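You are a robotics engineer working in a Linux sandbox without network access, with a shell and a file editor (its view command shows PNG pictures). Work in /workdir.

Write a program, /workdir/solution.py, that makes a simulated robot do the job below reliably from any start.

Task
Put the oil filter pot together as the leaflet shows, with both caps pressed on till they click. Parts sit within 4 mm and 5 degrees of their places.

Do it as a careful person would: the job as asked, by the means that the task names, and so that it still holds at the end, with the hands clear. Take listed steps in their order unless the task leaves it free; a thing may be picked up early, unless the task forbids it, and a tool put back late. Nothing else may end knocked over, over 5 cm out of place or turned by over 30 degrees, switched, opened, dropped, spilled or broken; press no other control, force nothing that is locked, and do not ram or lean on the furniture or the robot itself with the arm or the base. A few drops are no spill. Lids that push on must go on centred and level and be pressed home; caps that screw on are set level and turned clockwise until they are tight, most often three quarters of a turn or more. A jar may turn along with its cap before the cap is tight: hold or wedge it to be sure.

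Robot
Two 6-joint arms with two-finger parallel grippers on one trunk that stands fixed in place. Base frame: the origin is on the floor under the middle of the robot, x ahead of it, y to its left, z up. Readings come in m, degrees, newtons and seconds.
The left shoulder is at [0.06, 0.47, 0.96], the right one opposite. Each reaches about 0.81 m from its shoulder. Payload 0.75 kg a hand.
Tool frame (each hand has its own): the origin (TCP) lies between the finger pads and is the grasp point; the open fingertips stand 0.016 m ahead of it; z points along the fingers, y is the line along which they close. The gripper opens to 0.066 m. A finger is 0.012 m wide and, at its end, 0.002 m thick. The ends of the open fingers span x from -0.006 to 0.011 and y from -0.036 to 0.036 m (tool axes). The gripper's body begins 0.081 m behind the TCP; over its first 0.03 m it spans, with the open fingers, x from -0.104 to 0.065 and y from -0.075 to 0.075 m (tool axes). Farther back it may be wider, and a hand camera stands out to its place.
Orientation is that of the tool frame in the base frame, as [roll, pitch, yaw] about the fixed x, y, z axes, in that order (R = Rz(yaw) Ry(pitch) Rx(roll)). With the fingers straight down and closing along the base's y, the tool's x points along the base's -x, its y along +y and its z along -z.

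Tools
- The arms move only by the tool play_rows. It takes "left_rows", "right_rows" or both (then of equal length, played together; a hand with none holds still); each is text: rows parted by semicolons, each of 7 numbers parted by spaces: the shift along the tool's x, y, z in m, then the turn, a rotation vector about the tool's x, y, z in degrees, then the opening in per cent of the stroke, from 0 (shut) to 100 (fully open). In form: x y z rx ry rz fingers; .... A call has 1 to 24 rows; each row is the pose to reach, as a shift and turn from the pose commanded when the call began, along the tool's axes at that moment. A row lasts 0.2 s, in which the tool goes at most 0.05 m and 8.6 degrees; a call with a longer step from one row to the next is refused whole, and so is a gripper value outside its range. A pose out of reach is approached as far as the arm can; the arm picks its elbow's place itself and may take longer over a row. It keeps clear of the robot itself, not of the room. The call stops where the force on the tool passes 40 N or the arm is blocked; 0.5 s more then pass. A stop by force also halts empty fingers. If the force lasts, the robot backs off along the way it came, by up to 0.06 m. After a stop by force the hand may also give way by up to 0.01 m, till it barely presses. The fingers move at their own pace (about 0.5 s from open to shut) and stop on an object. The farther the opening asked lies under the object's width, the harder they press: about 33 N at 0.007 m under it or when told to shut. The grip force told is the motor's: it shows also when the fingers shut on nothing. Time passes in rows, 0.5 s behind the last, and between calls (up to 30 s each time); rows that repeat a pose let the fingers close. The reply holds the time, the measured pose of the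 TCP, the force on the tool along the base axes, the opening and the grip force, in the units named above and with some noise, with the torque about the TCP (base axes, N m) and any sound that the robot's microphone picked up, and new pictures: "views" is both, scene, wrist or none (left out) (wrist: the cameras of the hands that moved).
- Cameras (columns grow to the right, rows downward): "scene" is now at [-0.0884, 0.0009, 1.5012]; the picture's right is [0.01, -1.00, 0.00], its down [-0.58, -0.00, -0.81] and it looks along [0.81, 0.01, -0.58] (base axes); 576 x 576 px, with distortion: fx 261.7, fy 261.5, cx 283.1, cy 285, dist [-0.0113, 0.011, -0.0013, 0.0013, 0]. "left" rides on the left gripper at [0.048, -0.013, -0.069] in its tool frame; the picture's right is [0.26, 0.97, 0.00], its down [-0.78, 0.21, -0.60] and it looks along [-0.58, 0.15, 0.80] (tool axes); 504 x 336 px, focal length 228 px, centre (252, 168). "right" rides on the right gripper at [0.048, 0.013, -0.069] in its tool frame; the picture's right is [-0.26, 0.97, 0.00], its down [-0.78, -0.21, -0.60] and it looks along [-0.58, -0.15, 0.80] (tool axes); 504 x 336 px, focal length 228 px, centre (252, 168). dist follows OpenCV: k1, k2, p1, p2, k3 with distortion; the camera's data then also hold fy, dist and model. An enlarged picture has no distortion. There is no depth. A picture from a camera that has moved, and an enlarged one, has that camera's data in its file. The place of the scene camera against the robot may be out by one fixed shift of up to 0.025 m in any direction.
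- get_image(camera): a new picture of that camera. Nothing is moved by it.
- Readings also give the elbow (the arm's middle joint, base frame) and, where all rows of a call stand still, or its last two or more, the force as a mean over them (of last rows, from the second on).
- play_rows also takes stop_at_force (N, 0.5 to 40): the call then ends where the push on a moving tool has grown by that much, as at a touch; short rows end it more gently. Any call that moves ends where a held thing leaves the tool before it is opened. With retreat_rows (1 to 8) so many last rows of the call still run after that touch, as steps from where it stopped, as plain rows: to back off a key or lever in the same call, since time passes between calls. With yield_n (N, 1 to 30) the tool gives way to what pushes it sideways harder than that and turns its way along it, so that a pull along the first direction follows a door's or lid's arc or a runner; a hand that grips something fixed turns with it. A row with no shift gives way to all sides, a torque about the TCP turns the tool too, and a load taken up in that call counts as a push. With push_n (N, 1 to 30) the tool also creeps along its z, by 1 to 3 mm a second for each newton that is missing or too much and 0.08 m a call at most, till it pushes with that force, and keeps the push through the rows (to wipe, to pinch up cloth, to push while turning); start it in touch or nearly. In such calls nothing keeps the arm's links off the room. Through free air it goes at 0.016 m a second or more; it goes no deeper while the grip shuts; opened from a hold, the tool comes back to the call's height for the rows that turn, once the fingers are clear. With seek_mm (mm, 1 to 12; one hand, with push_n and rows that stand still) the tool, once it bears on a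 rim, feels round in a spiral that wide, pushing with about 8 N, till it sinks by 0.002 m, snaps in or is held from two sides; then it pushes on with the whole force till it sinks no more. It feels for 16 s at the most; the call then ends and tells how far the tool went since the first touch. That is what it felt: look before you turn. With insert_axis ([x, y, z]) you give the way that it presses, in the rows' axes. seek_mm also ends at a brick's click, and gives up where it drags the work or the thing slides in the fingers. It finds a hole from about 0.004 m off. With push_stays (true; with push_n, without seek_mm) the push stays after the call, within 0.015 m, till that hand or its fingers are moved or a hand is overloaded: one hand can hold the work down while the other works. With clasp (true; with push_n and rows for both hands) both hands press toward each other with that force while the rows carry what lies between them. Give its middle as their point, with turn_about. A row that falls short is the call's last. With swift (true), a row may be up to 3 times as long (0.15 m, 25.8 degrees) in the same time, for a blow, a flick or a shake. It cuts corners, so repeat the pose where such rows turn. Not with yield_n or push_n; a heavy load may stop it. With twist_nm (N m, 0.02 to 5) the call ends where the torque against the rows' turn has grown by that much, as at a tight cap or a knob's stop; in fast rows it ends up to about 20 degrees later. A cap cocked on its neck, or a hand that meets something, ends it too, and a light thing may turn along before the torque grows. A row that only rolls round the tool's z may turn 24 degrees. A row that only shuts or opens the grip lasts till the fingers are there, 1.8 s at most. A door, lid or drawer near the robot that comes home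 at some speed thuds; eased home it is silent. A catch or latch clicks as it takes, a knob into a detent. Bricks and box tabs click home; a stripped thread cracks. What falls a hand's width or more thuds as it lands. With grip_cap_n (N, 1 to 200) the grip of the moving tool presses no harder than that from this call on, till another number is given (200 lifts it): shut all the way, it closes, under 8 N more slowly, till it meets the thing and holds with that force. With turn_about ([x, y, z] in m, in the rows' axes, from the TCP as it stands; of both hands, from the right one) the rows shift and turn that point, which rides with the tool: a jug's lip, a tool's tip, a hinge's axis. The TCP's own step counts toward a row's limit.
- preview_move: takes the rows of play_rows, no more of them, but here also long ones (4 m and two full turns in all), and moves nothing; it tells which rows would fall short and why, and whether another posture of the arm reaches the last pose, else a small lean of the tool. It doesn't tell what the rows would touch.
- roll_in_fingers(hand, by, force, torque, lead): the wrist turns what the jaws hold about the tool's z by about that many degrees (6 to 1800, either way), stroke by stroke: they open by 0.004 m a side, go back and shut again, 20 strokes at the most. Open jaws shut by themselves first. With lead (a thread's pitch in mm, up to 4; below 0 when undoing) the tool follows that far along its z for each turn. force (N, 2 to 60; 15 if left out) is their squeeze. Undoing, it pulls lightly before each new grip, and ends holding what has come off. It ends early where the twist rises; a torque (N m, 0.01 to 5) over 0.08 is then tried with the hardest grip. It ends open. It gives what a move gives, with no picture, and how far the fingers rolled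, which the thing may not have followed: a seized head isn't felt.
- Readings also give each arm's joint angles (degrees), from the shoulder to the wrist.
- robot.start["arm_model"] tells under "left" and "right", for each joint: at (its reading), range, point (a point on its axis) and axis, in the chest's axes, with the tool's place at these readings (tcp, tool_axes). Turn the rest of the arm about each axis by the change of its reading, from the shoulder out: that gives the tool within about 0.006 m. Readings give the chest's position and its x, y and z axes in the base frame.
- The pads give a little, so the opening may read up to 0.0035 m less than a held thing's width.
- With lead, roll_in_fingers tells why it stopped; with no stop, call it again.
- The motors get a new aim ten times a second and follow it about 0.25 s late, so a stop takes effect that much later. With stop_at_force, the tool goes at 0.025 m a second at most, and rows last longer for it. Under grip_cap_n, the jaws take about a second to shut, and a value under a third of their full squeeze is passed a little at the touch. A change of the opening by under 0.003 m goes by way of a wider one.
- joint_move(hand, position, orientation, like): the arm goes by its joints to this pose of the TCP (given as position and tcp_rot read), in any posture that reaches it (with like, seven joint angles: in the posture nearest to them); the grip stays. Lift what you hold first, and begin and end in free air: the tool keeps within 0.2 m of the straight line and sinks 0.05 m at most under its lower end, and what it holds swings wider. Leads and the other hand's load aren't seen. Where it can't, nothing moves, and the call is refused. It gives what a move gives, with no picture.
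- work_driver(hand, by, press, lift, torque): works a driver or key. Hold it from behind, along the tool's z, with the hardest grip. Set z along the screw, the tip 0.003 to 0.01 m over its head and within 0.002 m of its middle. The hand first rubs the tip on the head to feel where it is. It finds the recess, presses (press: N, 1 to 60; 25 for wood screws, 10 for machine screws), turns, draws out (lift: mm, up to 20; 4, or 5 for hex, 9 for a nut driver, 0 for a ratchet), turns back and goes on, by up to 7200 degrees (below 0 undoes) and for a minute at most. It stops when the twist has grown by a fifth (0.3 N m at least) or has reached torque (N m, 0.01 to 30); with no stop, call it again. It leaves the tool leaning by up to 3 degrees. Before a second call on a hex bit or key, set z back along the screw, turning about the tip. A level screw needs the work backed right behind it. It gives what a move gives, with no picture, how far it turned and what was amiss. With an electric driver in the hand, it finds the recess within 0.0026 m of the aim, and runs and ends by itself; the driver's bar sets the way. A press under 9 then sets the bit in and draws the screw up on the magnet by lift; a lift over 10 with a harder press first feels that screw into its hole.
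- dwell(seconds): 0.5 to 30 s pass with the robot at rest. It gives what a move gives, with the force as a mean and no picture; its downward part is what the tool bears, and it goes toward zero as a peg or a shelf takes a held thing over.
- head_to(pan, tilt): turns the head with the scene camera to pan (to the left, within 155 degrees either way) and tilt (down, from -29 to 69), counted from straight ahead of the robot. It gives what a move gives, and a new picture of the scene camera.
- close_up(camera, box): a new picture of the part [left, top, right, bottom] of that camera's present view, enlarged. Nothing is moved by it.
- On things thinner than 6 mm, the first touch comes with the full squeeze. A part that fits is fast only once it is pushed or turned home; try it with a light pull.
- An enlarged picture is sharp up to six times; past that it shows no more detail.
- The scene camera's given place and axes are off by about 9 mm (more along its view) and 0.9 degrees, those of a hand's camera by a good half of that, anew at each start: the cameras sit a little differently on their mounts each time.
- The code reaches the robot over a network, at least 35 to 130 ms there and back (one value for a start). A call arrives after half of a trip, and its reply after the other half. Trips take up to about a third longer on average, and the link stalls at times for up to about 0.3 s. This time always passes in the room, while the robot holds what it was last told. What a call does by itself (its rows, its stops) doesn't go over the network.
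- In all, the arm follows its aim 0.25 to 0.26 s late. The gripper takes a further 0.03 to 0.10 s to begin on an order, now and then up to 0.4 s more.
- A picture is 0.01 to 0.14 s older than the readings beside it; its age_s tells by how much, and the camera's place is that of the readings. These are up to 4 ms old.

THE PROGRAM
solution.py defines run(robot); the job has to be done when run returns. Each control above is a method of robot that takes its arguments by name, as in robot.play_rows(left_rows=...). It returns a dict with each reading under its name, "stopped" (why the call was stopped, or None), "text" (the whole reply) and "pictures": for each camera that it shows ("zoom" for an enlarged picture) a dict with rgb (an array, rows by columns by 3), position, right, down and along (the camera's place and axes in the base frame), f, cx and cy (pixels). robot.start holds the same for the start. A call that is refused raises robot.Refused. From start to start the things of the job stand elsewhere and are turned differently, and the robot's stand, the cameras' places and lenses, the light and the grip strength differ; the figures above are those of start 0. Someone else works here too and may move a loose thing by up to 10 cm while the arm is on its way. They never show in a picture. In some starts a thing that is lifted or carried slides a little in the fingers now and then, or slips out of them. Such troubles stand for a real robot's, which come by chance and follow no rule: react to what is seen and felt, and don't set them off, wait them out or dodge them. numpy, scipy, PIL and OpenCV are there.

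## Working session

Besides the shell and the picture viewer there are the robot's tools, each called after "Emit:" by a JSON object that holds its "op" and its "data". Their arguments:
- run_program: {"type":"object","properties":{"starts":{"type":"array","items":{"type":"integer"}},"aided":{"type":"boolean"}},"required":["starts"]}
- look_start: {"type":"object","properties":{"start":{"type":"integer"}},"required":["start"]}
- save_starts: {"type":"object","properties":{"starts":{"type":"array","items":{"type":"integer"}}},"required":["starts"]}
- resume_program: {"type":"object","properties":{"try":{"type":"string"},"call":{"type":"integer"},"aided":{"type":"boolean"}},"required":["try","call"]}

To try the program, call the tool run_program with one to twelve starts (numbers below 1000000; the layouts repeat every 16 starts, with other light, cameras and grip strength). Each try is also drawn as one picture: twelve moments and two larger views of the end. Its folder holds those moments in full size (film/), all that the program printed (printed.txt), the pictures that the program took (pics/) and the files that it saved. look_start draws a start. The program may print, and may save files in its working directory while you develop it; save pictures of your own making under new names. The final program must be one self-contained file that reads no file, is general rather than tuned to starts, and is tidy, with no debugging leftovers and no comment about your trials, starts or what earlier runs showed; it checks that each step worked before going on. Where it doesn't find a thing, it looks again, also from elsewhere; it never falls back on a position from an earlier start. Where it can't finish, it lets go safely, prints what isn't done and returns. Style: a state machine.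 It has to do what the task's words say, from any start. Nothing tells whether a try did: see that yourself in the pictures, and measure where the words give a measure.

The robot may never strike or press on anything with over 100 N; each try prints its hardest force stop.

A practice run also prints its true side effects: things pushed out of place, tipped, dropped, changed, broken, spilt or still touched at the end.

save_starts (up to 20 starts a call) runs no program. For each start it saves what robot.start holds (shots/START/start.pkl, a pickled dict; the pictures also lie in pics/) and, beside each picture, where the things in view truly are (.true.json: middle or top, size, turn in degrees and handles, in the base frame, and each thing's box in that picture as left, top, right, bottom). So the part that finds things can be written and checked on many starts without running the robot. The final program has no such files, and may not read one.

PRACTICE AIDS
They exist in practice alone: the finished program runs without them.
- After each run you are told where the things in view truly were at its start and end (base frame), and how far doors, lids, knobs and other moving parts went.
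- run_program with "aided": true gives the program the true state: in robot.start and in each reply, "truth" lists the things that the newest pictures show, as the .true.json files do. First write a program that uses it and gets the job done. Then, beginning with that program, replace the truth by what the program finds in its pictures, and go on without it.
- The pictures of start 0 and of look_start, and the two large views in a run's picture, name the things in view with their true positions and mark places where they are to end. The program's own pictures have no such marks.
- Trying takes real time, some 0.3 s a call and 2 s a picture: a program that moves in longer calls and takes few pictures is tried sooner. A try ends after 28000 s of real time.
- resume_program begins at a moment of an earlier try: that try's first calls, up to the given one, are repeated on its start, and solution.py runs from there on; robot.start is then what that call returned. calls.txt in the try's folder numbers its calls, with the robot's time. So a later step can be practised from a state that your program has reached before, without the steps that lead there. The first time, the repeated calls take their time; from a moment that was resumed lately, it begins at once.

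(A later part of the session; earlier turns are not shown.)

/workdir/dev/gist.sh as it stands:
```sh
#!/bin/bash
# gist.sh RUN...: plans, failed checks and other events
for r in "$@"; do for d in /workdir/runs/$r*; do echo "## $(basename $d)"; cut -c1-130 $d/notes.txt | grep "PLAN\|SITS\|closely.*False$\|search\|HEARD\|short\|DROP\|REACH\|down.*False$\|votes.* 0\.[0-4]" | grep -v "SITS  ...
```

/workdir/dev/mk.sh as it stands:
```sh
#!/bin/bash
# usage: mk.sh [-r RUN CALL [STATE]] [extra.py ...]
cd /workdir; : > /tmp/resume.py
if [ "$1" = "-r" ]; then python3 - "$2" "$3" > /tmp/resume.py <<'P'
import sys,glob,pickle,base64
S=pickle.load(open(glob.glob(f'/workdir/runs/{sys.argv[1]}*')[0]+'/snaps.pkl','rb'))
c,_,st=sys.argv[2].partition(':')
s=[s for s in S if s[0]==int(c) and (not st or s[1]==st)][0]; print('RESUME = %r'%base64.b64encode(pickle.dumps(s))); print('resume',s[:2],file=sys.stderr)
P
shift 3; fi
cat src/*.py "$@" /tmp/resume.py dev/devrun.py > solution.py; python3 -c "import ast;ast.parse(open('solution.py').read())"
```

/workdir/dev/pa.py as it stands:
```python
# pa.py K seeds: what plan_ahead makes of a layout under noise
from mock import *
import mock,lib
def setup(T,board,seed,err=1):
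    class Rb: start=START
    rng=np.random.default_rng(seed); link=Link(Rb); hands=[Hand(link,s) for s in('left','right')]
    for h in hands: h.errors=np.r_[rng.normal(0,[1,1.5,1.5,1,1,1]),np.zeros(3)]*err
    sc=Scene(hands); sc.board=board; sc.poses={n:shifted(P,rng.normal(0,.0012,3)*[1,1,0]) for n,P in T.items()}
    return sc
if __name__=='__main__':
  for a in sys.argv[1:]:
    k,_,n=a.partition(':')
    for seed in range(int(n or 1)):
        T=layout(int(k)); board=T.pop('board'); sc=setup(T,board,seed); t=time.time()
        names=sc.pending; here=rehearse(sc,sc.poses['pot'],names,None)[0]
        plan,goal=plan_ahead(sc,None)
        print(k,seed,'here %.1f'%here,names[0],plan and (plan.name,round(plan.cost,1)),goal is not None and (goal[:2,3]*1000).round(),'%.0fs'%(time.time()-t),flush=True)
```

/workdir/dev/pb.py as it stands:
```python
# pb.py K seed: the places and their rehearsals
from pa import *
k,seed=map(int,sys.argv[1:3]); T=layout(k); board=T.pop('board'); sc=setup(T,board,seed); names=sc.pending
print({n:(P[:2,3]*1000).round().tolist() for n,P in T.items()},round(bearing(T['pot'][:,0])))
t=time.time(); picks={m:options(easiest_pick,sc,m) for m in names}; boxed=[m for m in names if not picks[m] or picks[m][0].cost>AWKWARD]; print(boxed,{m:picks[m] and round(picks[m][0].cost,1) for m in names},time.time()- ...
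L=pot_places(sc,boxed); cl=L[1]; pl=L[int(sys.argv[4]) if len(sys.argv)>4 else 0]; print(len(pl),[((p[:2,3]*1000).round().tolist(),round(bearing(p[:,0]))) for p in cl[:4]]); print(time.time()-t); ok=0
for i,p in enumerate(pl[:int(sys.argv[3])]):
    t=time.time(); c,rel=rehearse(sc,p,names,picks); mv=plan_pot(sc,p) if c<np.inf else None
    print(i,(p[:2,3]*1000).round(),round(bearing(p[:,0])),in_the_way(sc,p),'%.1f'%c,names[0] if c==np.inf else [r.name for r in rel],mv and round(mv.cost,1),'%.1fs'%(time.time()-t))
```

```bash
cd /workdir; dev/mk.sh; cd dev; export OMP_NUM_THREADS=1 OPENBLAS_NUM_THREADS=1; python3 pb.py 167 0 12 > /tmp/o1 & python3 pb.py 169 0 12 > /tmp/o2; wait; cat /tmp/o1 /tmp/o2
```

```text
{'pot': [512.0, -29.0], 'bowl': [491.0, 389.0], 'strainer': [520.0, -237.0], 'lid': [469.0, -422.0], 'cartridge': [450.0, 189.0], 'felt ring': [578.0, 173.0], 'spout cap': [604.0, 35.0], 'clamp cap': [604.0, 100.0], 'support disc': [392.0, -7.0]} 89
['spout cap'] {'bowl': 0.3, 'support disc': 0.8, 'felt ring': 1.8, 'cartridge': 1.3, 'clamp cap': 8.3, 'strainer': 0.6, 'lid': 0.7, 'spout cap': []} 1.000828504562378
40 []
2.3195276260375977
0 [463. 196.] 89 ['cartridge'] inf clamp cap None 1.7s
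1 [461.  71.] 64 ['support disc'] inf spout cap None 1.4s
2 [463. 196.] 64 ['cartridge'] inf spout cap None 0.1s
3 [463. 196.] 114 ['cartridge'] inf spout cap None 0.2s
4 [462. 121.] 89 ['cartridge'] inf spout cap None 0.2s
5 [462. 146.] 89 ['cartridge'] inf spout cap None 0.2s
6 [461.  71.] 39 ['support disc'] inf spout cap None 0.1s
7 [461.  71.] 139 ['support disc'] inf spout cap None 0.2s
8 [463. 196.] 39 ['cartridge'] inf spout cap None 0.1s
9 [463. 196.] 139 ['cartridge'] inf spout cap None 0.2s
10 [462. 171.] 89 ['cartridge'] inf spout cap None 0.2s
11 [463. 221.] 114 ['felt ring', 'cartridge'] inf spout cap None 0.2s
{'pot': [514.0, 97.0], 'bowl': [573.0, 472.0], 'strainer': [587.0, -151.0], 'lid': [549.0, -332.0], 'support disc': [660.0, 22.0], 'felt ring': [664.0, 264.0], 'spout cap': [660.0, 323.0], 'clamp cap': [527.0, 362.0], 'cartridge': [601.0, 211.0]} 78
['support disc'] {'bowl': 0.3, 'support disc': [], 'felt ring': 4.8, 'cartridge': 4.1, 'clamp cap': 0.7, 'strainer': 1.7, 'lid': 0.7, 'spout cap': 2.4} 0.6942284107208252
40 []
1.9684882164001465
0 [511. 146.] 78 [] inf support disc None 0.2s
1 [511. 146.] 103 [] inf support disc None 0.1s
2 [511. 121.] 78 [] inf support disc None 0.1s
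3 [511. 146.] 128 [] inf support disc None 0.1s
4 [511. 121.] 103 [] inf support disc None 0.1s
5 [510. 171.] 78 ['cartridge'] inf support disc None 0.1s
6 [511.  96.] 78 [] inf support disc None 0.1s
7 [510. 196.] 78 ['cartridge'] inf support disc None 0.1s
8 [511. 121.] 128 [] inf support disc None 0.1s
9 [510. 221.] 78 ['cartridge'] inf support disc None 0.1s
10 [510. 171.] 53 ['cartridge'] inf support disc None 0.2s
11 [510. 171.] 103 ['cartridge'] inf support disc None 0.2s
```

Emit:
{"op": "run_program", "data": {"starts": [29,26,16,19]}}

```text
start 29: the program ran to its end; ended at 762 s after 416 calls; force stops 0; side effects: none; picture: runs/028_start29/film.png
truly, at the start (base frame, m): oil filter pot middle [0.488, 0.132, 0.988], turned 124.0 degrees; filter bowl middle [0.499, 0.568, 0.962], turned 155.0 degrees; support disc middle [0.455, 0.316, 0.93], turned 179.0 degrees; felt filter ring middle [0.631, 0.376, 0.931], turned -11.0 degrees; charcoal cartridge middle [0.535, 0.379, 0.935], turned -119.0 degrees; mesh strainer middle [0.545, -0.098, 0.941], turned -90.0 degrees; oil pot lid middle [0.5, -0.286, 0.951], turned -77.0 degrees; clamp cap middle [0.665, 0.134, 0.921], turned 172.0 degrees; spout cap middle [0.587, 0.296, 0.935], turned 119.0 degrees; oil pot leaflet middle [0.554, -0.615, 1.047], turned -94.0 degrees; oil pot board middle [0.545, 0.12, 0.92], turned -90.0 degrees
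truly, at the end (base frame, m): oil filter pot middle [0.492, 0.185, 0.988], turned -150.0 degrees; filter bowl middle [0.494, 0.185, 1.018], turned 124.0 degrees; felt filter ring middle [0.479, 0.333, 0.931], turned 61.0 degrees; mesh strainer middle [0.495, 0.186, 1.055], turned -50.0 degrees; oil pot lid middle [0.494, 0.186, 1.075], turned 44.0 degrees; spout cap middle [0.584, 0.239, 1.038], turned 101.0 degrees
truly, parts that move: utensil drawer slides from 0 (shut) to 380 (open) mm: 0 at the start, 0 to 0 on the way, 0 at the end; middle drawer slides from 0 (shut) to 380 (open) mm: 0 at the start, 0 to 0 on the way, 0 at the end; corner drawer slides from 0 (shut) to 380 (open) mm: 0 at the start, 0 to 0 on the way, 0 at the end
Done: all parts are in place, and both caps have clicked.

start 26: the program ran to its end; ended at 468 s after 266 calls; force stops 0; side effects: none; picture: runs/028_start26/film.png
truly, at the start (base frame, m): oil filter pot middle [0.505, 0.091, 0.988], turned -90.0 degrees; filter bowl middle [0.517, 0.523, 0.962], turned 57.0 degrees; support disc middle [0.553, 0.272, 0.93], turned -47.0 degrees; felt filter ring middle [0.493, 0.355, 0.931], turned 178.0 degrees; charcoal cartridge middle [0.399, 0.269, 0.935], turned 173.0 degrees; mesh strainer middle [0.515, -0.113, 0.941], turned -174.0 degrees; oil pot lid middle [0.441, -0.304, 0.951], turned -66.0 degrees; clamp cap middle [0.383, 0.092, 0.93], turned -172.0 degrees; spout cap middle [0.612, 0.122, 0.923], turned 0.0 degrees; oil pot leaflet middle [0.508, -0.636, 1.047], turned -93.0 degrees; oil pot board middle [0.49, 0.093, 0.92], turned -90.0 degrees
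truly, at the end (base frame, m): oil filter pot middle [0.451, 0.065, 0.988], turned -67.0 degrees; filter bowl middle [0.45, 0.067, 1.018], turned -1.0 degrees; support disc middle [0.45, 0.067, 0.99], turned -54.0 degrees; felt filter ring middle [0.451, 0.067, 1.0], turned 149.0 degrees; charcoal cartridge middle [0.451, 0.066, 1.014], turned 176.0 degrees; mesh strainer middle [0.45, 0.066, 1.055], turned -123.0 degrees; oil pot lid middle [0.45, 0.066, 1.075], turned -14.0 degrees; spout cap middle [0.41, 0.164, 1.038], turned -59.0 degrees
truly, parts that move: utensil drawer slides from 0 (shut) to 380 (open) mm: 0 at the start, 0 to 0 on the way, 0 at the end; middle drawer slides from 0 (shut) to 380 (open) mm: 0 at the start, 0 to 0 on the way, 0 at the end; narrow drawer slides from 0 (shut) to 380 (open) mm: 0 at the start, 0 to 0 on the way, 0 at the end
Done: all parts are in place, and both caps have clicked.

start 16: the program ran to its end; ended at 487 s after 292 calls; force stops 0; side effects: none; picture: runs/028_start16/film.png
truly, at the start (base frame, m): oil filter pot middle [0.51, -0.032, 0.988], turned -90.0 degrees; filter bowl middle [0.512, 0.418, 0.962], turned -85.0 degrees; support disc middle [0.463, 0.207, 0.93], turned 103.0 degrees; felt filter ring middle [0.607, 0.266, 0.927], turned 147.0 degrees; charcoal cartridge middle [0.426, 0.288, 0.935], turned -113.0 degrees; mesh strainer middle [0.487, -0.264, 0.941], turned -175.0 degrees; oil pot lid middle [0.532, -0.431, 0.951], turned 97.0 degrees; clamp cap middle [0.622, 0.096, 0.921], turned 101.0 degrees; spout cap middle [0.383, 0.111, 0.923], turned 38.0 degrees; oil pot leaflet middle [0.494, -0.757, 1.047], turned -93.0 degrees; oil pot board middle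 [0.495, -0.03, 0.92], turned -90.0 degrees
truly, at the end (base frame, m): oil filter pot middle [0.455, 0.041, 0.988], turned -113.0 degrees; filter bowl middle [0.454, 0.041, 1.018], turned -127.0 degrees; support disc middle [0.454, 0.041, 0.99], turned 100.0 degrees; felt filter ring middle [0.454, 0.041, 1.0], turned 63.0 degrees; charcoal cartridge middle [0.454, 0.041, 1.014], turned -57.0 degrees; mesh strainer middle [0.454, 0.04, 1.055], turned -119.0 degrees; oil pot lid middle [0.454, 0.04, 1.075], turned 154.0 degrees; clamp cap middle [0.454, 0.041, 1.031], turned 89.0 degrees; spout cap middle [0.496, 0.138, 1.038], turned -65.0 degrees
truly, parts that move: utensil drawer slides from 0 (shut) to 380 (open) mm: 0 at the start, 0 to 0 on the way, 0 at the end; middle drawer slides from 0 (shut) to 380 (open) mm: 0 at the start, 0 to 0 on the way, 0 at the end; narrow drawer slides from 0 (shut) to 380 (open) mm: 0 at the start, 0 to 0 on the way, 0 at the end
Done: all parts are in place, and both caps have clicked.

start 19: the program ran to its end; ended at 427 s after 248 calls; force stops 0; side effects: none; picture: runs/028_start19/film.png
truly, at the start (base frame, m): oil filter pot middle [0.46, 0.118, 0.988], turned -90.0 degrees; filter bowl middle [0.457, 0.583, 0.962], turned 7.0 degrees; support disc middle [0.387, 0.393, 0.93], turned -96.0 degrees; felt filter ring middle [0.517, 0.447, 0.931], turned -177.0 degrees; charcoal cartridge middle [0.564, 0.368, 0.93], turned -61.0 degrees; mesh strainer middle [0.445, -0.098, 0.941], turned -90.0 degrees; oil pot lid middle [0.404, -0.284, 0.951], turned 107.0 degrees; clamp cap middle [0.452, 0.444, 0.933], turned -113.0 degrees; spout cap middle [0.346, 0.196, 0.935], turned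 -52.0 degrees; oil pot leaflet middle [0.447, -0.607, 1.047], turned -87.0 degrees; oil pot board middle [0.445, 0.12, 0.92], turned -90.0 degrees; sheet of paper towel middle [0.655, -0.46, 0.914], its own corners [[0.58, -0.32, 0.914], [0.58, -0.6, 0.914], [0.73, -0.6, 0.914], [0.73, -0.32, 0.915]], 100% lying open; tongs middle [0.65, 0.245, 0.929], turned -86.0 degrees
truly, at the end (base frame, m): oil filter pot middle [0.46, 0.118, 0.988], turned -90.0 degrees; filter bowl middle [0.458, 0.12, 1.018], turned -32.0 degrees; mesh strainer middle [0.458, 0.121, 1.055], turned -160.0 degrees; oil pot lid middle [0.457, 0.12, 1.075], turned 97.0 degrees; spout cap middle [0.46, 0.224, 1.038], turned -64.0 degrees; oil pot leaflet middle [0.447, -0.607, 1.047], turned -87.0 degrees
truly, parts that move: utensil drawer slides from 0 (shut) to 380 (open) mm: 0 at the start, 0 to 0 on the way, 0 at the end; middle drawer slides from 0 (shut) to 380 (open) mm: 0 at the start, 0 to 0 on the way, 0 at the end; narrow drawer slides from 0 (shut) to 380 (open) mm: 0 at the start, 0 to 0 on the way, 0 at the end
Done: all parts are in place, and both caps have clicked.
```

```bash
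cd /workdir; dev/gist.sh 028; grep -n "PLAN\|SITS\|DROP\|HEARD" runs/028_start29/notes.txt | cut -c1-120
```

```text
## 028_start16
45 clamp cap L RELAY 12.3/35 ;61 pot R RELAY 5.1/35 ;71 search pot R 0.67 0.82 ;76 bowl L 5.0/30 ;97 support disc L 5.1/25 ;114 felt ring L 5.7/30 ;135 cartridge L 5.0/25 ;155 clamp cap L 2.2/25 ;177 strainer R 5.0/40 ;204 lid R 6.0/45 ;255 spout cap L 4.6/40 ;
## 028_start19
25 bowl L 1.5/20 ;49 support disc L 3.6/15 ;67 felt ring L 3.4/15 ;85 cartridge L 3.3/15 ;105 clamp cap L 1.7/10 ;107 closely L clamp cap False;109 closely L clamp cap False;109 search clamp cap L 0.72 0.62 ;111 clamp cap L 1.3/10 ;134 strainer L 4.5/40 ;167 lid R RELAY 3.5/10 ;180 lid L 2.3/30 ;212 spout cap L 1.3/10 ;
## 028_start26
25 clamp cap L RELAY 3.2/15 ;29 closely L clamp cap False;46 pot L RELAY 1.3/25 ;58 search pot L 0.74 0.84 ;63 bowl L 4.9/30 ;85 support disc L 5.1/20 ;105 felt ring L 5.0/20 ;127 cartridge L 4.9/25 ;145 clamp cap L 2.0/20 ;170 strainer R 5.2/45 ;200 lid R 5.8/50 ;230 spout cap L 4.0/35 ;
## 028_start29
25 votes clamp cap 9 0.46;25 pot L RELAY 1.9/30 ;37 search pot L 0.76 0.88 ;42 clamp cap L RELAY 6.4/40 ;44 strainer R RELAY 5.5/20 ;57 pot L RELAY 5.4/40 ;70 search pot L 0.72 0.94 ;75 clamp cap L RELAY 5.7/40 ;88 pot L RELAY 5.4/40 ;99 search pot L 0.79 0.88 ;104 bowl L 2.1/15 ;129 support disc L 3.6/15 ;147 felt ring L 3.4/15 ;165 cartridge L 3.6/15 ;168 closely L cartridge False;170 closely L cartridge False;170 search cartridge L 0.77 0.74 ;172 cartridge L 3.7/15 ;195 SITS cartridge False False;195 cartridge L RELAY 11.5/0 ;211 cartridge L 3.3/15 ;214 cartridge L 3.3/15 ;232 clamp cap L 0.8/10 ;257 strainer R RELAY 5.3/30 ;270 strainer L 2.8/35 ;300 lid R RELAY 5.8/25 ;312 lid L 3.7/40 ;340 spout cap L 5.2/35 ;382 SITS spout cap False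 True;382 spout cap L 5.0/45 ;390 HEARD pop;
11:25 PLAN pot left False 1.9 lean 30 [506.  52. 926.]
29:42 PLAN clamp cap left False 6.4 lean 40 [568. 457. 926.]
34:44 PLAN strainer right False 5.5 lean 20 [ 582. -164.  926.]
45:57 PLAN pot left False 5.4 lean 40 [505. -21. 926.]
63:75 PLAN clamp cap left False 5.7 lean 40 [568. 457. 926.]
74:88 PLAN pot left False 5.4 lean 40 [507. 186. 926.]
92:104 PLAN bowl left True 2.1 lean 15 [498. 181. 981.]
124:129 SITS bowl True False
126:129 PLAN support disc left True 3.6 lean 15 [ 494.  178. 1021.]
149:147 SITS support disc True False
151:147 PLAN felt ring left True 3.4 lean 15 [ 495.  180. 1021.]
174:165 SITS felt ring True False
176:165 PLAN cartridge left True 3.6 lean 15 [ 495.  180. 1019.]
187:172 PLAN cartridge left True 3.7 lean 15 [ 495.  180. 1019.]
212:195 SITS cartridge False False
214:195 PLAN cartridge left False 11.5 lean 0 [487. 337. 926.]
225:211 PLAN cartridge left True 3.3 lean 15 [ 495.  180. 1019.]
230:214 PLAN cartridge left True 3.3 lean 15 [ 495.  180. 1019.]
253:232 SITS cartridge True False
255:232 PLAN clamp cap left True 0.8 lean 10 [ 494.  181. 1023.]
278:252 HEARD snap
286:257 SITS clamp cap True True
288:257 PLAN strainer right False 5.3 lean 30 [504.  -3. 926.]
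299:270 PLAN strainer left True 2.8 lean 35 [ 496.  181. 1040.]
336:300 SITS strainer True False
338:300 PLAN lid right False 5.8 lean 25 [503. -43. 926.]
349:312 PLAN lid left True 3.7 lean 40 [ 496.  182. 1049.]
383:340 SITS lid True False
385:340 PLAN spout cap left True 5.2 lean 35 [ 588.  235. 1028.]
433:376 HEARD snap
443:382 SITS spout cap False True
445:382 PLAN spout cap left True 5.0 lean 45 [ 588.  235. 1028.]
452:390 HEARD pop
485:408 HEARD snap
495:414 SITS spout cap True True
```

View /workdir/runs/028_start29/film.png

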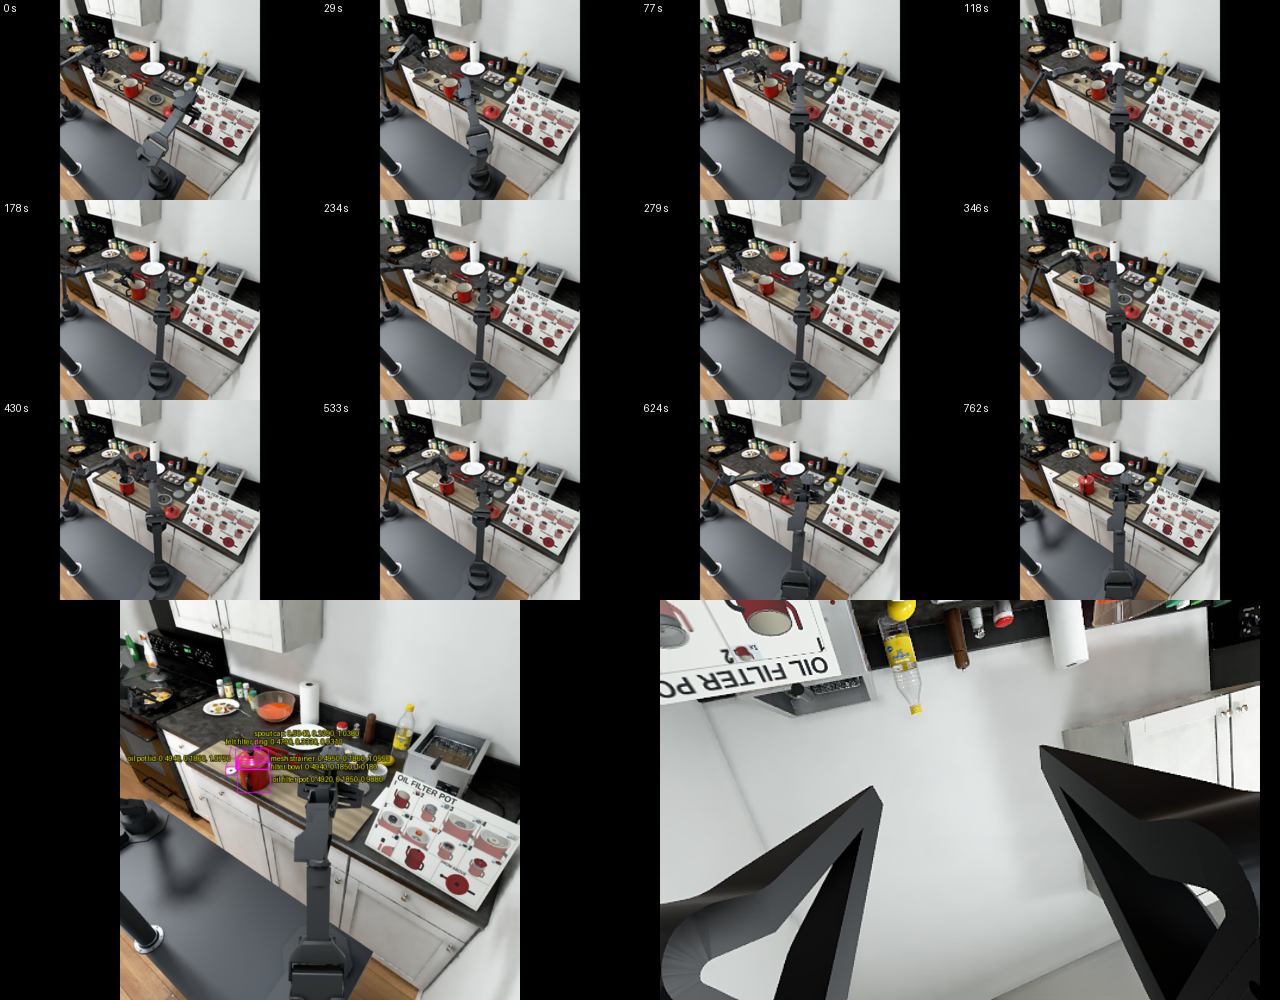

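```bash
cd /workdir; sed -n '188,256p' runs/028_start29/notes.txt | cut -c1-170; cat dev/sk.py
```

```text
172 == APPROACH 748s cpu 136
172 go left 1 9
174 closely left cartridge [-2.5  1.  -0.8 -0.3  0.1]
174 == GRASP 754s cpu 136
180 down False [ 1.1 -0.   0.5] 0.0519 True
180 lift [ 8. 25.]
181 == CARRY 768s cpu 136
181 go left 3 0
184 == ALIGN 786s cpu 137
185    left cartridge sup 0.65 0.60 seen 0.83 [-0.6 -0.3 -0.7 -0.5  0.6]
185    left bowl sup 0.91 0.89 seen 0.37 [-0.1  1.  -0.8 -0.7 -0.1]
185 measured [0, 1] [-0.3  0.5 -0. ] 141.3 0.6
188 nudged [ 1.7 -1.2  0. ] 113.7
189 nudged [-0.5 -0.6  0. ] 114.3
190    left cartridge sup 0.65 0.62 seen 0.82 [ 0.9 -0.3 -0.6 -0.5 -2.5]
190    left bowl sup 0.83 0.73 seen 0.49 [ 0.3 -0.  -0.1 -0.2 -0.1]
190 measured [0, 1] [-1.1 -0.2 -0. ] 113.8 2.6
190 == INSERT 796s cpu 137
191 inserted False 94.4 94.4 [7.1, -4.0, 2.0] [-1.3  0.6 -0. ] False
191 == RELEASE 800s cpu 137
193 == INSPECT 804s cpu 137
195    left cartridge sup 0.67 0.56 seen 0.76 [ 2.8 -0.1  3.3 -3.9 -6.7]
195    left bowl sup 0.86 0.80 seen 0.54 [-0.1 -0.2 -0.1 -0.1  0.1]
195 measured [0, 1] [-2.8  0.  -0. ] 81.9 7.6
195 SITS cartridge False False
195 == CHOOSE 805s cpu 138
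195 PLAN cartridge left False 11.5 lean 0 [487. 337. 926.]
195 == APPROACH 806s cpu 138
195 go left 1 3
197 closely left cartridge [ 0.7 -1.  -6.4  0.9  0.8]
197 == GRASP 811s cpu 139
204 down False [-1.5 -1.8 -2.5] 0.0519 True
204 lift [ 1. 26.]
205 == SET_DOWN 845s cpu 139
205 go left 3 2
209 set down True [-1.7 -1.1  5.9] 0.0517
211 == CHOOSE 865s cpu 139
211 PLAN cartridge left True 3.3 lean 15 [ 495.  180. 1019.]
211 == APPROACH 865s cpu 139
211 go left 2 5
214 closely left cartridge [-5.4 -3.6  6.3 -1.1  0.2]
214 == CHOOSE 877s cpu 140
214 PLAN cartridge left True 3.3 lean 15 [ 495.  180. 1019.]
214 == APPROACH 877s cpu 140
214 go left 1 7
216 closely left cartridge [0.2 0.2 0.2 0.7 0.4]
216 == GRASP 880s cpu 140
220 down False [ 0.4 -0.2  1.7] 0.0514 True
220 lift [ 7. 12.]
221 == CARRY 891s cpu 140
221 go left 3 3
223 == ALIGN 903s cpu 141
224    left cartridge sup 0.60 0.56 seen 0.83 [-0.2 -0.4 -0.4 -0.   0.4]
224    left bowl sup 0.90 0.88 seen 0.36 [-1.1  1.  -1.1 -0.6 -0.1]
224 measured [0, 1] [-0.2  2.7 -0. ] 139.6 1.2
227    left cartridge sup 0.61 0.46 seen 0.81 [ 0.1 -0.1 -0.1 -0.3 -1.1]
227    left bowl sup 0.80 0.71 seen 0.48 [ 0.   0.2  0.3 -0.1 -0.1]
227 measured [0, 1] [-0.1  0.9 -0. ] 113.7 0.8
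227 == INSERT 909s cpu 142
228 inserted False 95.4 94.2 [6.9, -5.1, 2.5] [-0.6  0.3 -0. ] False
228 == RELEASE 913s cpu 142
230 == INSPECT 916s cpu 142
232    left cartridge sup 0.61 0.41 seen 0.90 [ 0.1  1.8 -2.7 -0.7 -1.1]
232    left bowl sup 0.79 0.66 seen 0.58 [-0.2  0.  -0.4 -0.1 -0. ]
232 measured [0, 1] [-0.3 -1.8  0. ] 76.2 1.3
232 SITS cartridge True False
232 == CHOOSE 918s cpu 142
232 PLAN clamp cap left True 0.8 lean 10 [ 494.  181. 1023.]
232 == APPROACH 918s cpu 142
# sk.py RUN FROM TO [cols width]: pictures of a run with the fitted outlines
from lib import *
d=glob.glob(f'/workdir/runs/{sys.argv[1]}*')[0]; L=load(sys.argv[1]); K=pickle.load(open(d+'/sketches.pkl','rb')); first=pickle.load(open(d+'/snaps.pkl','rb'))[0][0]
ims=[]; pick=[int(x) for x in sys.argv[2].split(',')] if ',' in sys.argv[2] else range(int(sys.argv[2]),int(sys.argv[3])+1)
for i,e in enumerate(L):
    if i+first in pick and i:
        for p in e['r']['pictures'].values():
            im=cv2.resize(p['rgb'],None,fx=2,fy=2,interpolation=cv2.INTER_CUBIC)
            for n,k in enumerate([k for k in K if k[0]==i]):
                for u in (k[2]+.5)*2-.5: cv2.circle(im,(int(u[0]*16),int(u[1]*16)),26,[(0,255,0),(0,255,255),(255,0,255)][n%3],-1,cv2.LINE_AA,4)
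            cv2.putText(im,f"{i+first} {e['kw']['camera']} {e['tag']}",(5,36),0,1.2,(255,255,0),3); ims.append(im)
cols=int(sys.argv[4]) if len(sys.argv)>4 else 4
sv('/tmp/a.png',tile(ims,cols,int(sys.argv[5]) if len(sys.argv)>5 else 450)); print(len(ims))
```

```bash
cd /workdir; sed -n '385,500p' runs/028_start29/notes.txt | cut -c1-150
```

```text
340 PLAN spout cap left True 5.2 lean 35 [ 588.  235. 1028.]
340 == APPROACH 1229s cpu 153
340 go left 3 6
343 closely left spout cap [0.8 1.6 0.5 1.2 2.7]
343 == GRASP 1239s cpu 154
348 down False [-0.4 -0.3 -2. ] 0.0221 True
348 lift [11. 13.]
349 == CARRY 1252s cpu 154
349 go left 3 1
350 face right 0.22 0.82
350 go right 1 21
351 == ALIGN 1263s cpu 154
352    left spout cap sup 0.82 0.70 seen 0.70 [-1.1  1.4 -0.2  1.4  1.3]
352    left spout sup 0.82 0.75 seen 0.60 [-4.2  3.6 -2.6  0.8  0.3]
353    right spout cap sup 0.57 0.45 seen 0.70 [7.  2.3 1.9 2.9 1.4]
353    right spout sup 0.66 0.57 seen 0.79 [ 8.  10.9 -5.9 -2.6  0.6]
353 measured [0, 1, 0, 1] [-4.7 -0.   0. ] 151.2 3.0
356 nudged [ 0.2 -0.9  0. ] 125.0
357 nudged [ 0.6 -0.4  0. ] 125.7
358 nudged [-0.7 -0.2  0. ] 126.4
359 nudged [-0.2 -0.2  0. ] 126.2
360    left spout cap sup 0.85 0.70 seen 0.74 [ 0.2  0.  -0.1 -0.6  0. ]
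360    left spout sup 0.66 0.60 seen 0.63 [ 2.3  0.3 -1.  -0.  -1.2]
361    right spout cap sup 0.63 0.54 seen 0.73 [ 7.4 -1.3  2.1  1.  -1.5]
361    right spout sup 0.55 0.45 seen 0.81 [ 6.6  3.7 -2.6 -1.4  1.6]
361 measured [0, 1, 0, 1] [-0.4  2.  -0. ] 125.6 0.7
362 nudged [ 1.4  1.4 -0. ] 122.4
363 nudged [ 0.2  0.4 -0. ] 122.7
364    left spout cap sup 0.79 0.70 seen 0.74 [-0.4  0.7  0.8 -0.2  0.5]
364    left spout sup 0.77 0.64 seen 0.37 [ 1.6 -1.1 -0.5 -0.2 -1.1]
365    right spout cap sup 0.57 0.45 seen 0.60 [6.9 2.7 1.6 1.3 1.1]
365    right spout sup 0.56 0.47 seen 0.81 [ 9.2  2.8 -3.  -1.4  0.4]
365 measured [0, 1, 0, 1] [ 1.  -1.3  0. ] 124.6 1.1
366 nudged [ 0.7 -1.3  0. ] 125.5
367 nudged [-1.6 -0.6 -0. ] 126.8
368 nudged [ 1.4 -0.1  0. ] 126.4
369 nudged [-1.4  0.4 -0. ] 130.0
370 nudged [-0.9  0.6 -0. ] 130.1
371 nudged [-0.2 -0.2  0. ] 129.1
372    left spout cap sup 0.85 0.70 seen 0.73 [ 0.6 -1.  -0.9 -0.4 -0. ]
372    left spout sup 0.61 0.55 seen 0.78 [ 0.6  1.1 -0.4  1.  -0.5]
373    right spout cap sup 0.68 0.62 seen 0.59 [7.7 0.6 0.1 0.8 0.6]
373    right spout sup 0.58 0.50 seen 0.81 [ 6.5  9.4 -4.3 -0.9  2.5]
373 measured [0, 1, 0, 1] [-0.3  0.5 -0. ] 127.6 0.4
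373 == INSERT 1308s cpu 158
374 inserted False 103.7 99 [6.8, -1.8, 5.0] [-0.2  1.3 -0. ] False
374 == PRESS 1316s cpu 158
375 push 9 103.2 [4.2, -0.7, 9.0] [-0.5  1.5 -0. ] False
376 HEARD snap
376 push 12 102.1 [3.5, -0.4, 12.5] [-0.2  1.3 -0. ] True
377 eased 102.2 [2.0, 0.3, 8.3] True
377 == RELEASE 1345s cpu 158
379 == INSPECT 1352s cpu 158
381    left spout cap sup 0.69 0.65 seen 1.00 [-0.5 -1.5  0.7 -0.3 -0.1]
381    left spout sup 0.00 0.00 seen 0.00 [0. 0. 0. 0. 0.]
382    right spout cap sup 0.71 0.65 seen 0.72 [ 9.9  9.5 -1.7  2.5  0.3]
382    right spout sup 0.00 0.00 seen 0.00 [10.4 11.  -2.4  0.   0. ]
382 measured [0, 0, 1] [ 1.9  4.  -0.2] 104.5 1.9
382 SITS spout cap False True
382 == CHOOSE 1360s cpu 158
382 PLAN spout cap left True 5.0 lean 45 [ 588.  235. 1028.]
382 == APPROACH 1360s cpu 158
382 go left 1 3
384 closely left spout cap [ 0.1 -0.5 -0.6  0.  -0.4]
384 == GRASP 1366s cpu 159
389 down False [ 0.3 -0.4 -0.2] 0.0222 True
389 lift [ 1. 20.]
390 HEARD pop
390 == CARRY 1379s cpu 159
390 go left 1 3
391 face right 0.35 0.85
391 == ALIGN 1381s cpu 159
392    left spout cap sup 0.81 0.49 seen 0.72 [-0.2  1.1  0.4 -0.2  0.1]
392    left spout sup 0.79 0.76 seen 0.44 [-5.3  6.3 -2.2  1.3  0.4]
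393    right spout cap sup 0.57 0.34 seen 0.79 [7.6 2.8 2.2 1.6 0.2]
393    right spout sup 0.66 0.57 seen 0.79 [ 1.9 -3.1  0.6 -2.  -0. ]
393 measured [0, 1, 0, 1] [-4.8  3.6 -0.1] 153.3 1.0
396    left spout cap sup 0.73 0.44 seen 0.75 [-0.3 -0.1 -0.4 -0.5  0.2]
396    left spout sup 0.92 0.84 seen 0.15 [ 0.4  0.8  1.3 -0.4 -0.4]
397    right spout cap sup 0.56 0.48 seen 0.70 [10.8 10.1 -2.1  4.1  3. ]
397    right spout sup 0.63 0.35 seen 0.40 [10.2  8.2 -1.   0.1  0.2]
397 measured [0, 0, 1] [1.  0.7 0. ] 122.0 2.2
398 nudged [ 0.6  0.7 -0. ] 122.5
399 nudged [ 0.4 -0.   0. ] 122.1
400    left spout cap sup 0.73 0.45 seen 0.76 [-0.  -0.4  0.4 -0.5 -0.5]
400    left spout sup 0.70 0.61 seen 0.23 [-3.9 -1.1  0.1  0.4  1.5]
401    right spout cap sup 0.58 0.35 seen 0.71 [7.8 1.6 1.1 2.  0.5]
401    right spout sup 0.60 0.50 seen 0.46 [ 5.6  6.1 -0.7  0.2  1.7]
401 measured [0, 1, 0, 1] [-0.4 -1.4  0. ] 121.8 1.0
402 nudged [-1.1 -1.5  0. ] 121.4
403 nudged [ 0.  -0.4  0. ] 122.4
404    left spout cap sup 0.75 0.42 seen 0.76 [-0.1 -0.3 -0.3 -0.3 -0.1]
404    left spout sup 0.52 0.48 seen 0.34 [-2.5  1.7  0.   0.1  1.1]
405    right spout cap sup 0.54 0.31 seen 0.72 [8.  2.1 0.2 2.1 0.9]
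405    right spout sup 0.54 0.43 seen 0.49 [7.3 4.5 0.1 0.7 0.6]
405 measured [0, 1, 0, 1] [ 0.3 -0.3  0. ] 122.7 0.7
405 == INSERT 1411s cpu 163
406 inserted False 106.2 99 [5.0, 0.1, 4.2] [-0.4 -1.6  0. ] False
407 inserted False 106.0 99 [4.3, 1.9, 7.4] [-0.8 -1.3  0. ] False
407 == PRESS 1423s cpu 163
408 HEARD snap
408 push 9 105.0 [2.7, 1.5, 11.0] [-0.8 -1.5  0. ] True
409 eased 105.1 [4.1, 0.8, 7.6] True
409 == RELEASE 1440s cpu 163
411 == INSPECT 1447s cpu 163
413    left spout cap sup 0.70 0.63 seen 1.00 [0.6 0.3 2.8 0.1 0.4]
413    left spout sup 0.00 0.00 seen 0.00 [0. 0. 0. 0. 0.]
414    right spout cap sup 0.66 0.60 seen 0.76 [8.9 4.8 2.8 3.5 0.8]
414    right spout sup 0.00 0.00 seen 0.00 [ 8.3  4.4 -0.1  0.   0. ]
414 measured [0, 0, 1] [ 0.2 -0.1  0. ] 104.8 1.0
414 SITS spout cap True True
414 == CHOOSE 1454s cpu 164
414 == WITHDRAW 1454s cpu 164
414 go left 1 3
415 go right 1 21
416 END None
```

```bash
cd /workdir/dev; python3 sk.py 028_start29 190,195,197,213,214,216,227,232 0 4 480; sed -n 100,200p ../src/20_shapes.py
```

```text
7
            pieces.append(sample_line(a + out, b + out, count))
    return pieces


def ring(height, ripple=0):
    radius, hole = 27 - ripple / 4, 7.5 - ripple / 2
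    return Shape([(7.5, 0), (27, 0), (27, height), (7.5, height)], [(radius, height), (radius, 0), (hole, height)],
                 [(radius, 0, height)], ripple=ripple)


def cap(radius, height):
    return Shape([(0, 0), (radius, 0), (radius, height), (0, height)], [(radius - 0.2, height - 0.2), (radius, 0)],
                 [(radius, 0, height)])


SPOUT_OUT, SPOUT_TOP = 105.5, 117
POT_BODY = dict(profile=[(0, 0), (62, 0), (65.7, 3), (65.7, 124.5), (62.4, 124.5), (62.4, 3), (0, 3)],
                rims=[(64.5, 125), (65, 2.5)], walls=[(65.7, 6, 118)], bead=1.5)
POT_TUBES = [((66, 0, 22), (SPOUT_OUT, 0, 55), 7), ((SPOUT_OUT, 0, 55), (SPOUT_OUT, 0, SPOUT_TOP - 6), 7),
             ((-66, 0, 30), (-104, 0, 35), 6.6), ((-108.5, 0, 40), (-108.5, 0, 93), 6.6),
             ((-66, 0, 101), (-102, 0, 101), 6.6)]
SHAPES = {
    'pot': Shape(**POT_BODY, tubes=POT_TUBES),
    'bowl': Shape([(0, 0), (53, 0), (60.5, 34), (60.5, 69), (69, 69), (69, 72), (58.1, 72), (58.1, 34), (51, 4), (6, 4),
                   (6, 46), (4, 52.3), (0, 52.3)], [(69, 72), (58.1, 72), (51, 4), (4, 52.3), (53, 0)], [(6, 8, 42)]),
    'support disc': ring(9),
    'felt ring': ring(10),
    'cartridge': ring(18, 1.1),
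    'clamp cap': cap(17, 14),
    'strainer': Shape([(0, 0), (53, 0), (56.5, 13.5), (69, 13.5), (69, 16.5), (53.8, 16.5), (51, 2), (6.7, 2), (6.7, 30),
                       (0, 30)], [(69, 16.5), (53.8, 16.5), (10.9, 2)], [(6.7, 5, 27)]),
    'lid': Shape([(0, 0), (52, 0), (52, 7.1), (69, 7.1), (69, 10.2), (53.8, 10.2), (32.7, 28.5), (8, 28.5), (8, 38),
                  (14.7, 38), (14.7, 51), (0, 51)], [(69, 10.2), (53.8, 10.2), (14.3, 49.5)], [(14.7, 39, 49)]),
    'spout cap': cap(11.5, 18),
    'spout': Shape([(0, 0), (7, 0), (7, SPOUT_TOP - 3), (5.75, SPOUT_TOP), (0, SPOUT_TOP)],
                   [(5.75, SPOUT_TOP), (4.52, SPOUT_TOP)], [(6.9, 85, SPOUT_TOP - 4)], ripple=0.2),
}
# The shapes without what depends on their turn.
BODIES = {**SHAPES, 'pot': Shape(**POT_BODY)}
# The room that a part may take up once it has been moved.
ROAMING = {name: cap(shape.extent / MM + 100, shape.height / MM) for name, shape in SHAPES.items()}

# A finger's sections in the tool frame: z, least and most x, and how far its two faces lie outside the opening.
FINGER = np.array([(16, -2, 8, 0, 2.5), (-20, -14, 15.5, 3, 16), (-36, -19, 19, 4, 24), (-46, -25, 27, 6, 27),
                   (-56, -28, 26, 7, 27), (-81, -20, 12, 8, 28)]) * MM
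# The boxes of the hand's body: rail, camera, housing and wrist.
HAND_BOXES = np.array([[(-30, 35), (-75, 75), (-112, -81)], [(36, 65), (-27, 27), (-88, -58)],
                       [(-104, -45), (-25, 25), (-145, -81)], [(-40, 40), (-40, 40), (-230, -112)]]) * MM
FOREARM_SHAPE = cap(42, 300)
PINCH_X, TIP_Z = 2.8 * MM, 16 * MM


class HandShape(Body):
    """A hand with its fingers some way apart. skin holds points on its surface, and padding their margins."""

    middle, ball = np.array([0, 0, -0.1]), 0.145

    def __init__(self, gap):
        self.gap = gap
        depths = np.arange(TIP_Z, FINGER[-1, 0], -0.005)
        x0, x1, t0, t1 = self.section(depths)
        fingers = np.vstack([np.column_stack([x, side * (gap / 2 + t), depths]) for side in (1, -1)
                             for x, t in ((x0, t0), (x0, t1), (x1, t0), (x1, t1), ((x0 + x1) / 2, t1))])
        grids = [lattice(*[np.linspace(a, b, int((b - a) / 0.018) + 2) for a, b in box]) for box in HAND_BOXES]
        body = np.vstack([grid[box_distance(grid, box) > -1e-6] for grid, box in zip(grids, HAND_BOXES)])
        self.skin, self.padding = np.vstack([fingers, body]), np.r_[np.zeros(len(fingers)), np.full(len(body), 4 * MM)]

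    @staticmethod
    def section(depths):
        return [np.interp(-depths, -FINGER[:, 0], column) for column in FINGER.T[1:]]

    def distance(self, points):
        x, out, z = points[..., 0], np.abs(points[..., 1]) - self.gap / 2, points[..., 2]
        x0, x1, t0, t1 = self.section(z)
        fingers = reduce(np.maximum, [x0 - x, x - x1, t0 - out, out - t1, z - TIP_Z, FINGER[-1, 0] - z])
        return reduce(np.minimum, [fingers] + [box_distance(points, box) for box in HAND_BOXES])


@lru_cache(maxsize=None)
def hand_shape(millimetres):
    return HandShape(millimetres * MM)


def finger_pieces(gap):
    """The fingers as convex bodies, each given by its corners."""
    pieces = []
    for side in (1, -1):
        sections = [lattice((x0, x1), side * (gap / 2 + np.array([t0, t1])), [z]) for z, x0, x1, t0, t1 in FINGER]
        pieces += [np.vstack(pair) for pair in zip(sections, sections[1:])]
    return pieces


def finger_outline(gap):
    """The straight edges by which the hand's camera sees the fingertips."""
    pieces = []
    for side in (1, -1):
        near, far, inner, corner, outer = np.array(
            [(7.7, 0, 16), (-2, 0, 16), (-14.8, 3.6, -20), (7.7, 2.3, 16), (15.3, 17.6, -20)]) * MM + [0, gap / 2, 0]
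        flip = np.array([1, side, 1])
        pieces += [sample_line(a * flip, b * flip, n) for a, b, n in ((near, far, 8), (far, inner, 20), (corner, outer, 20))]
    return join(pieces)
```

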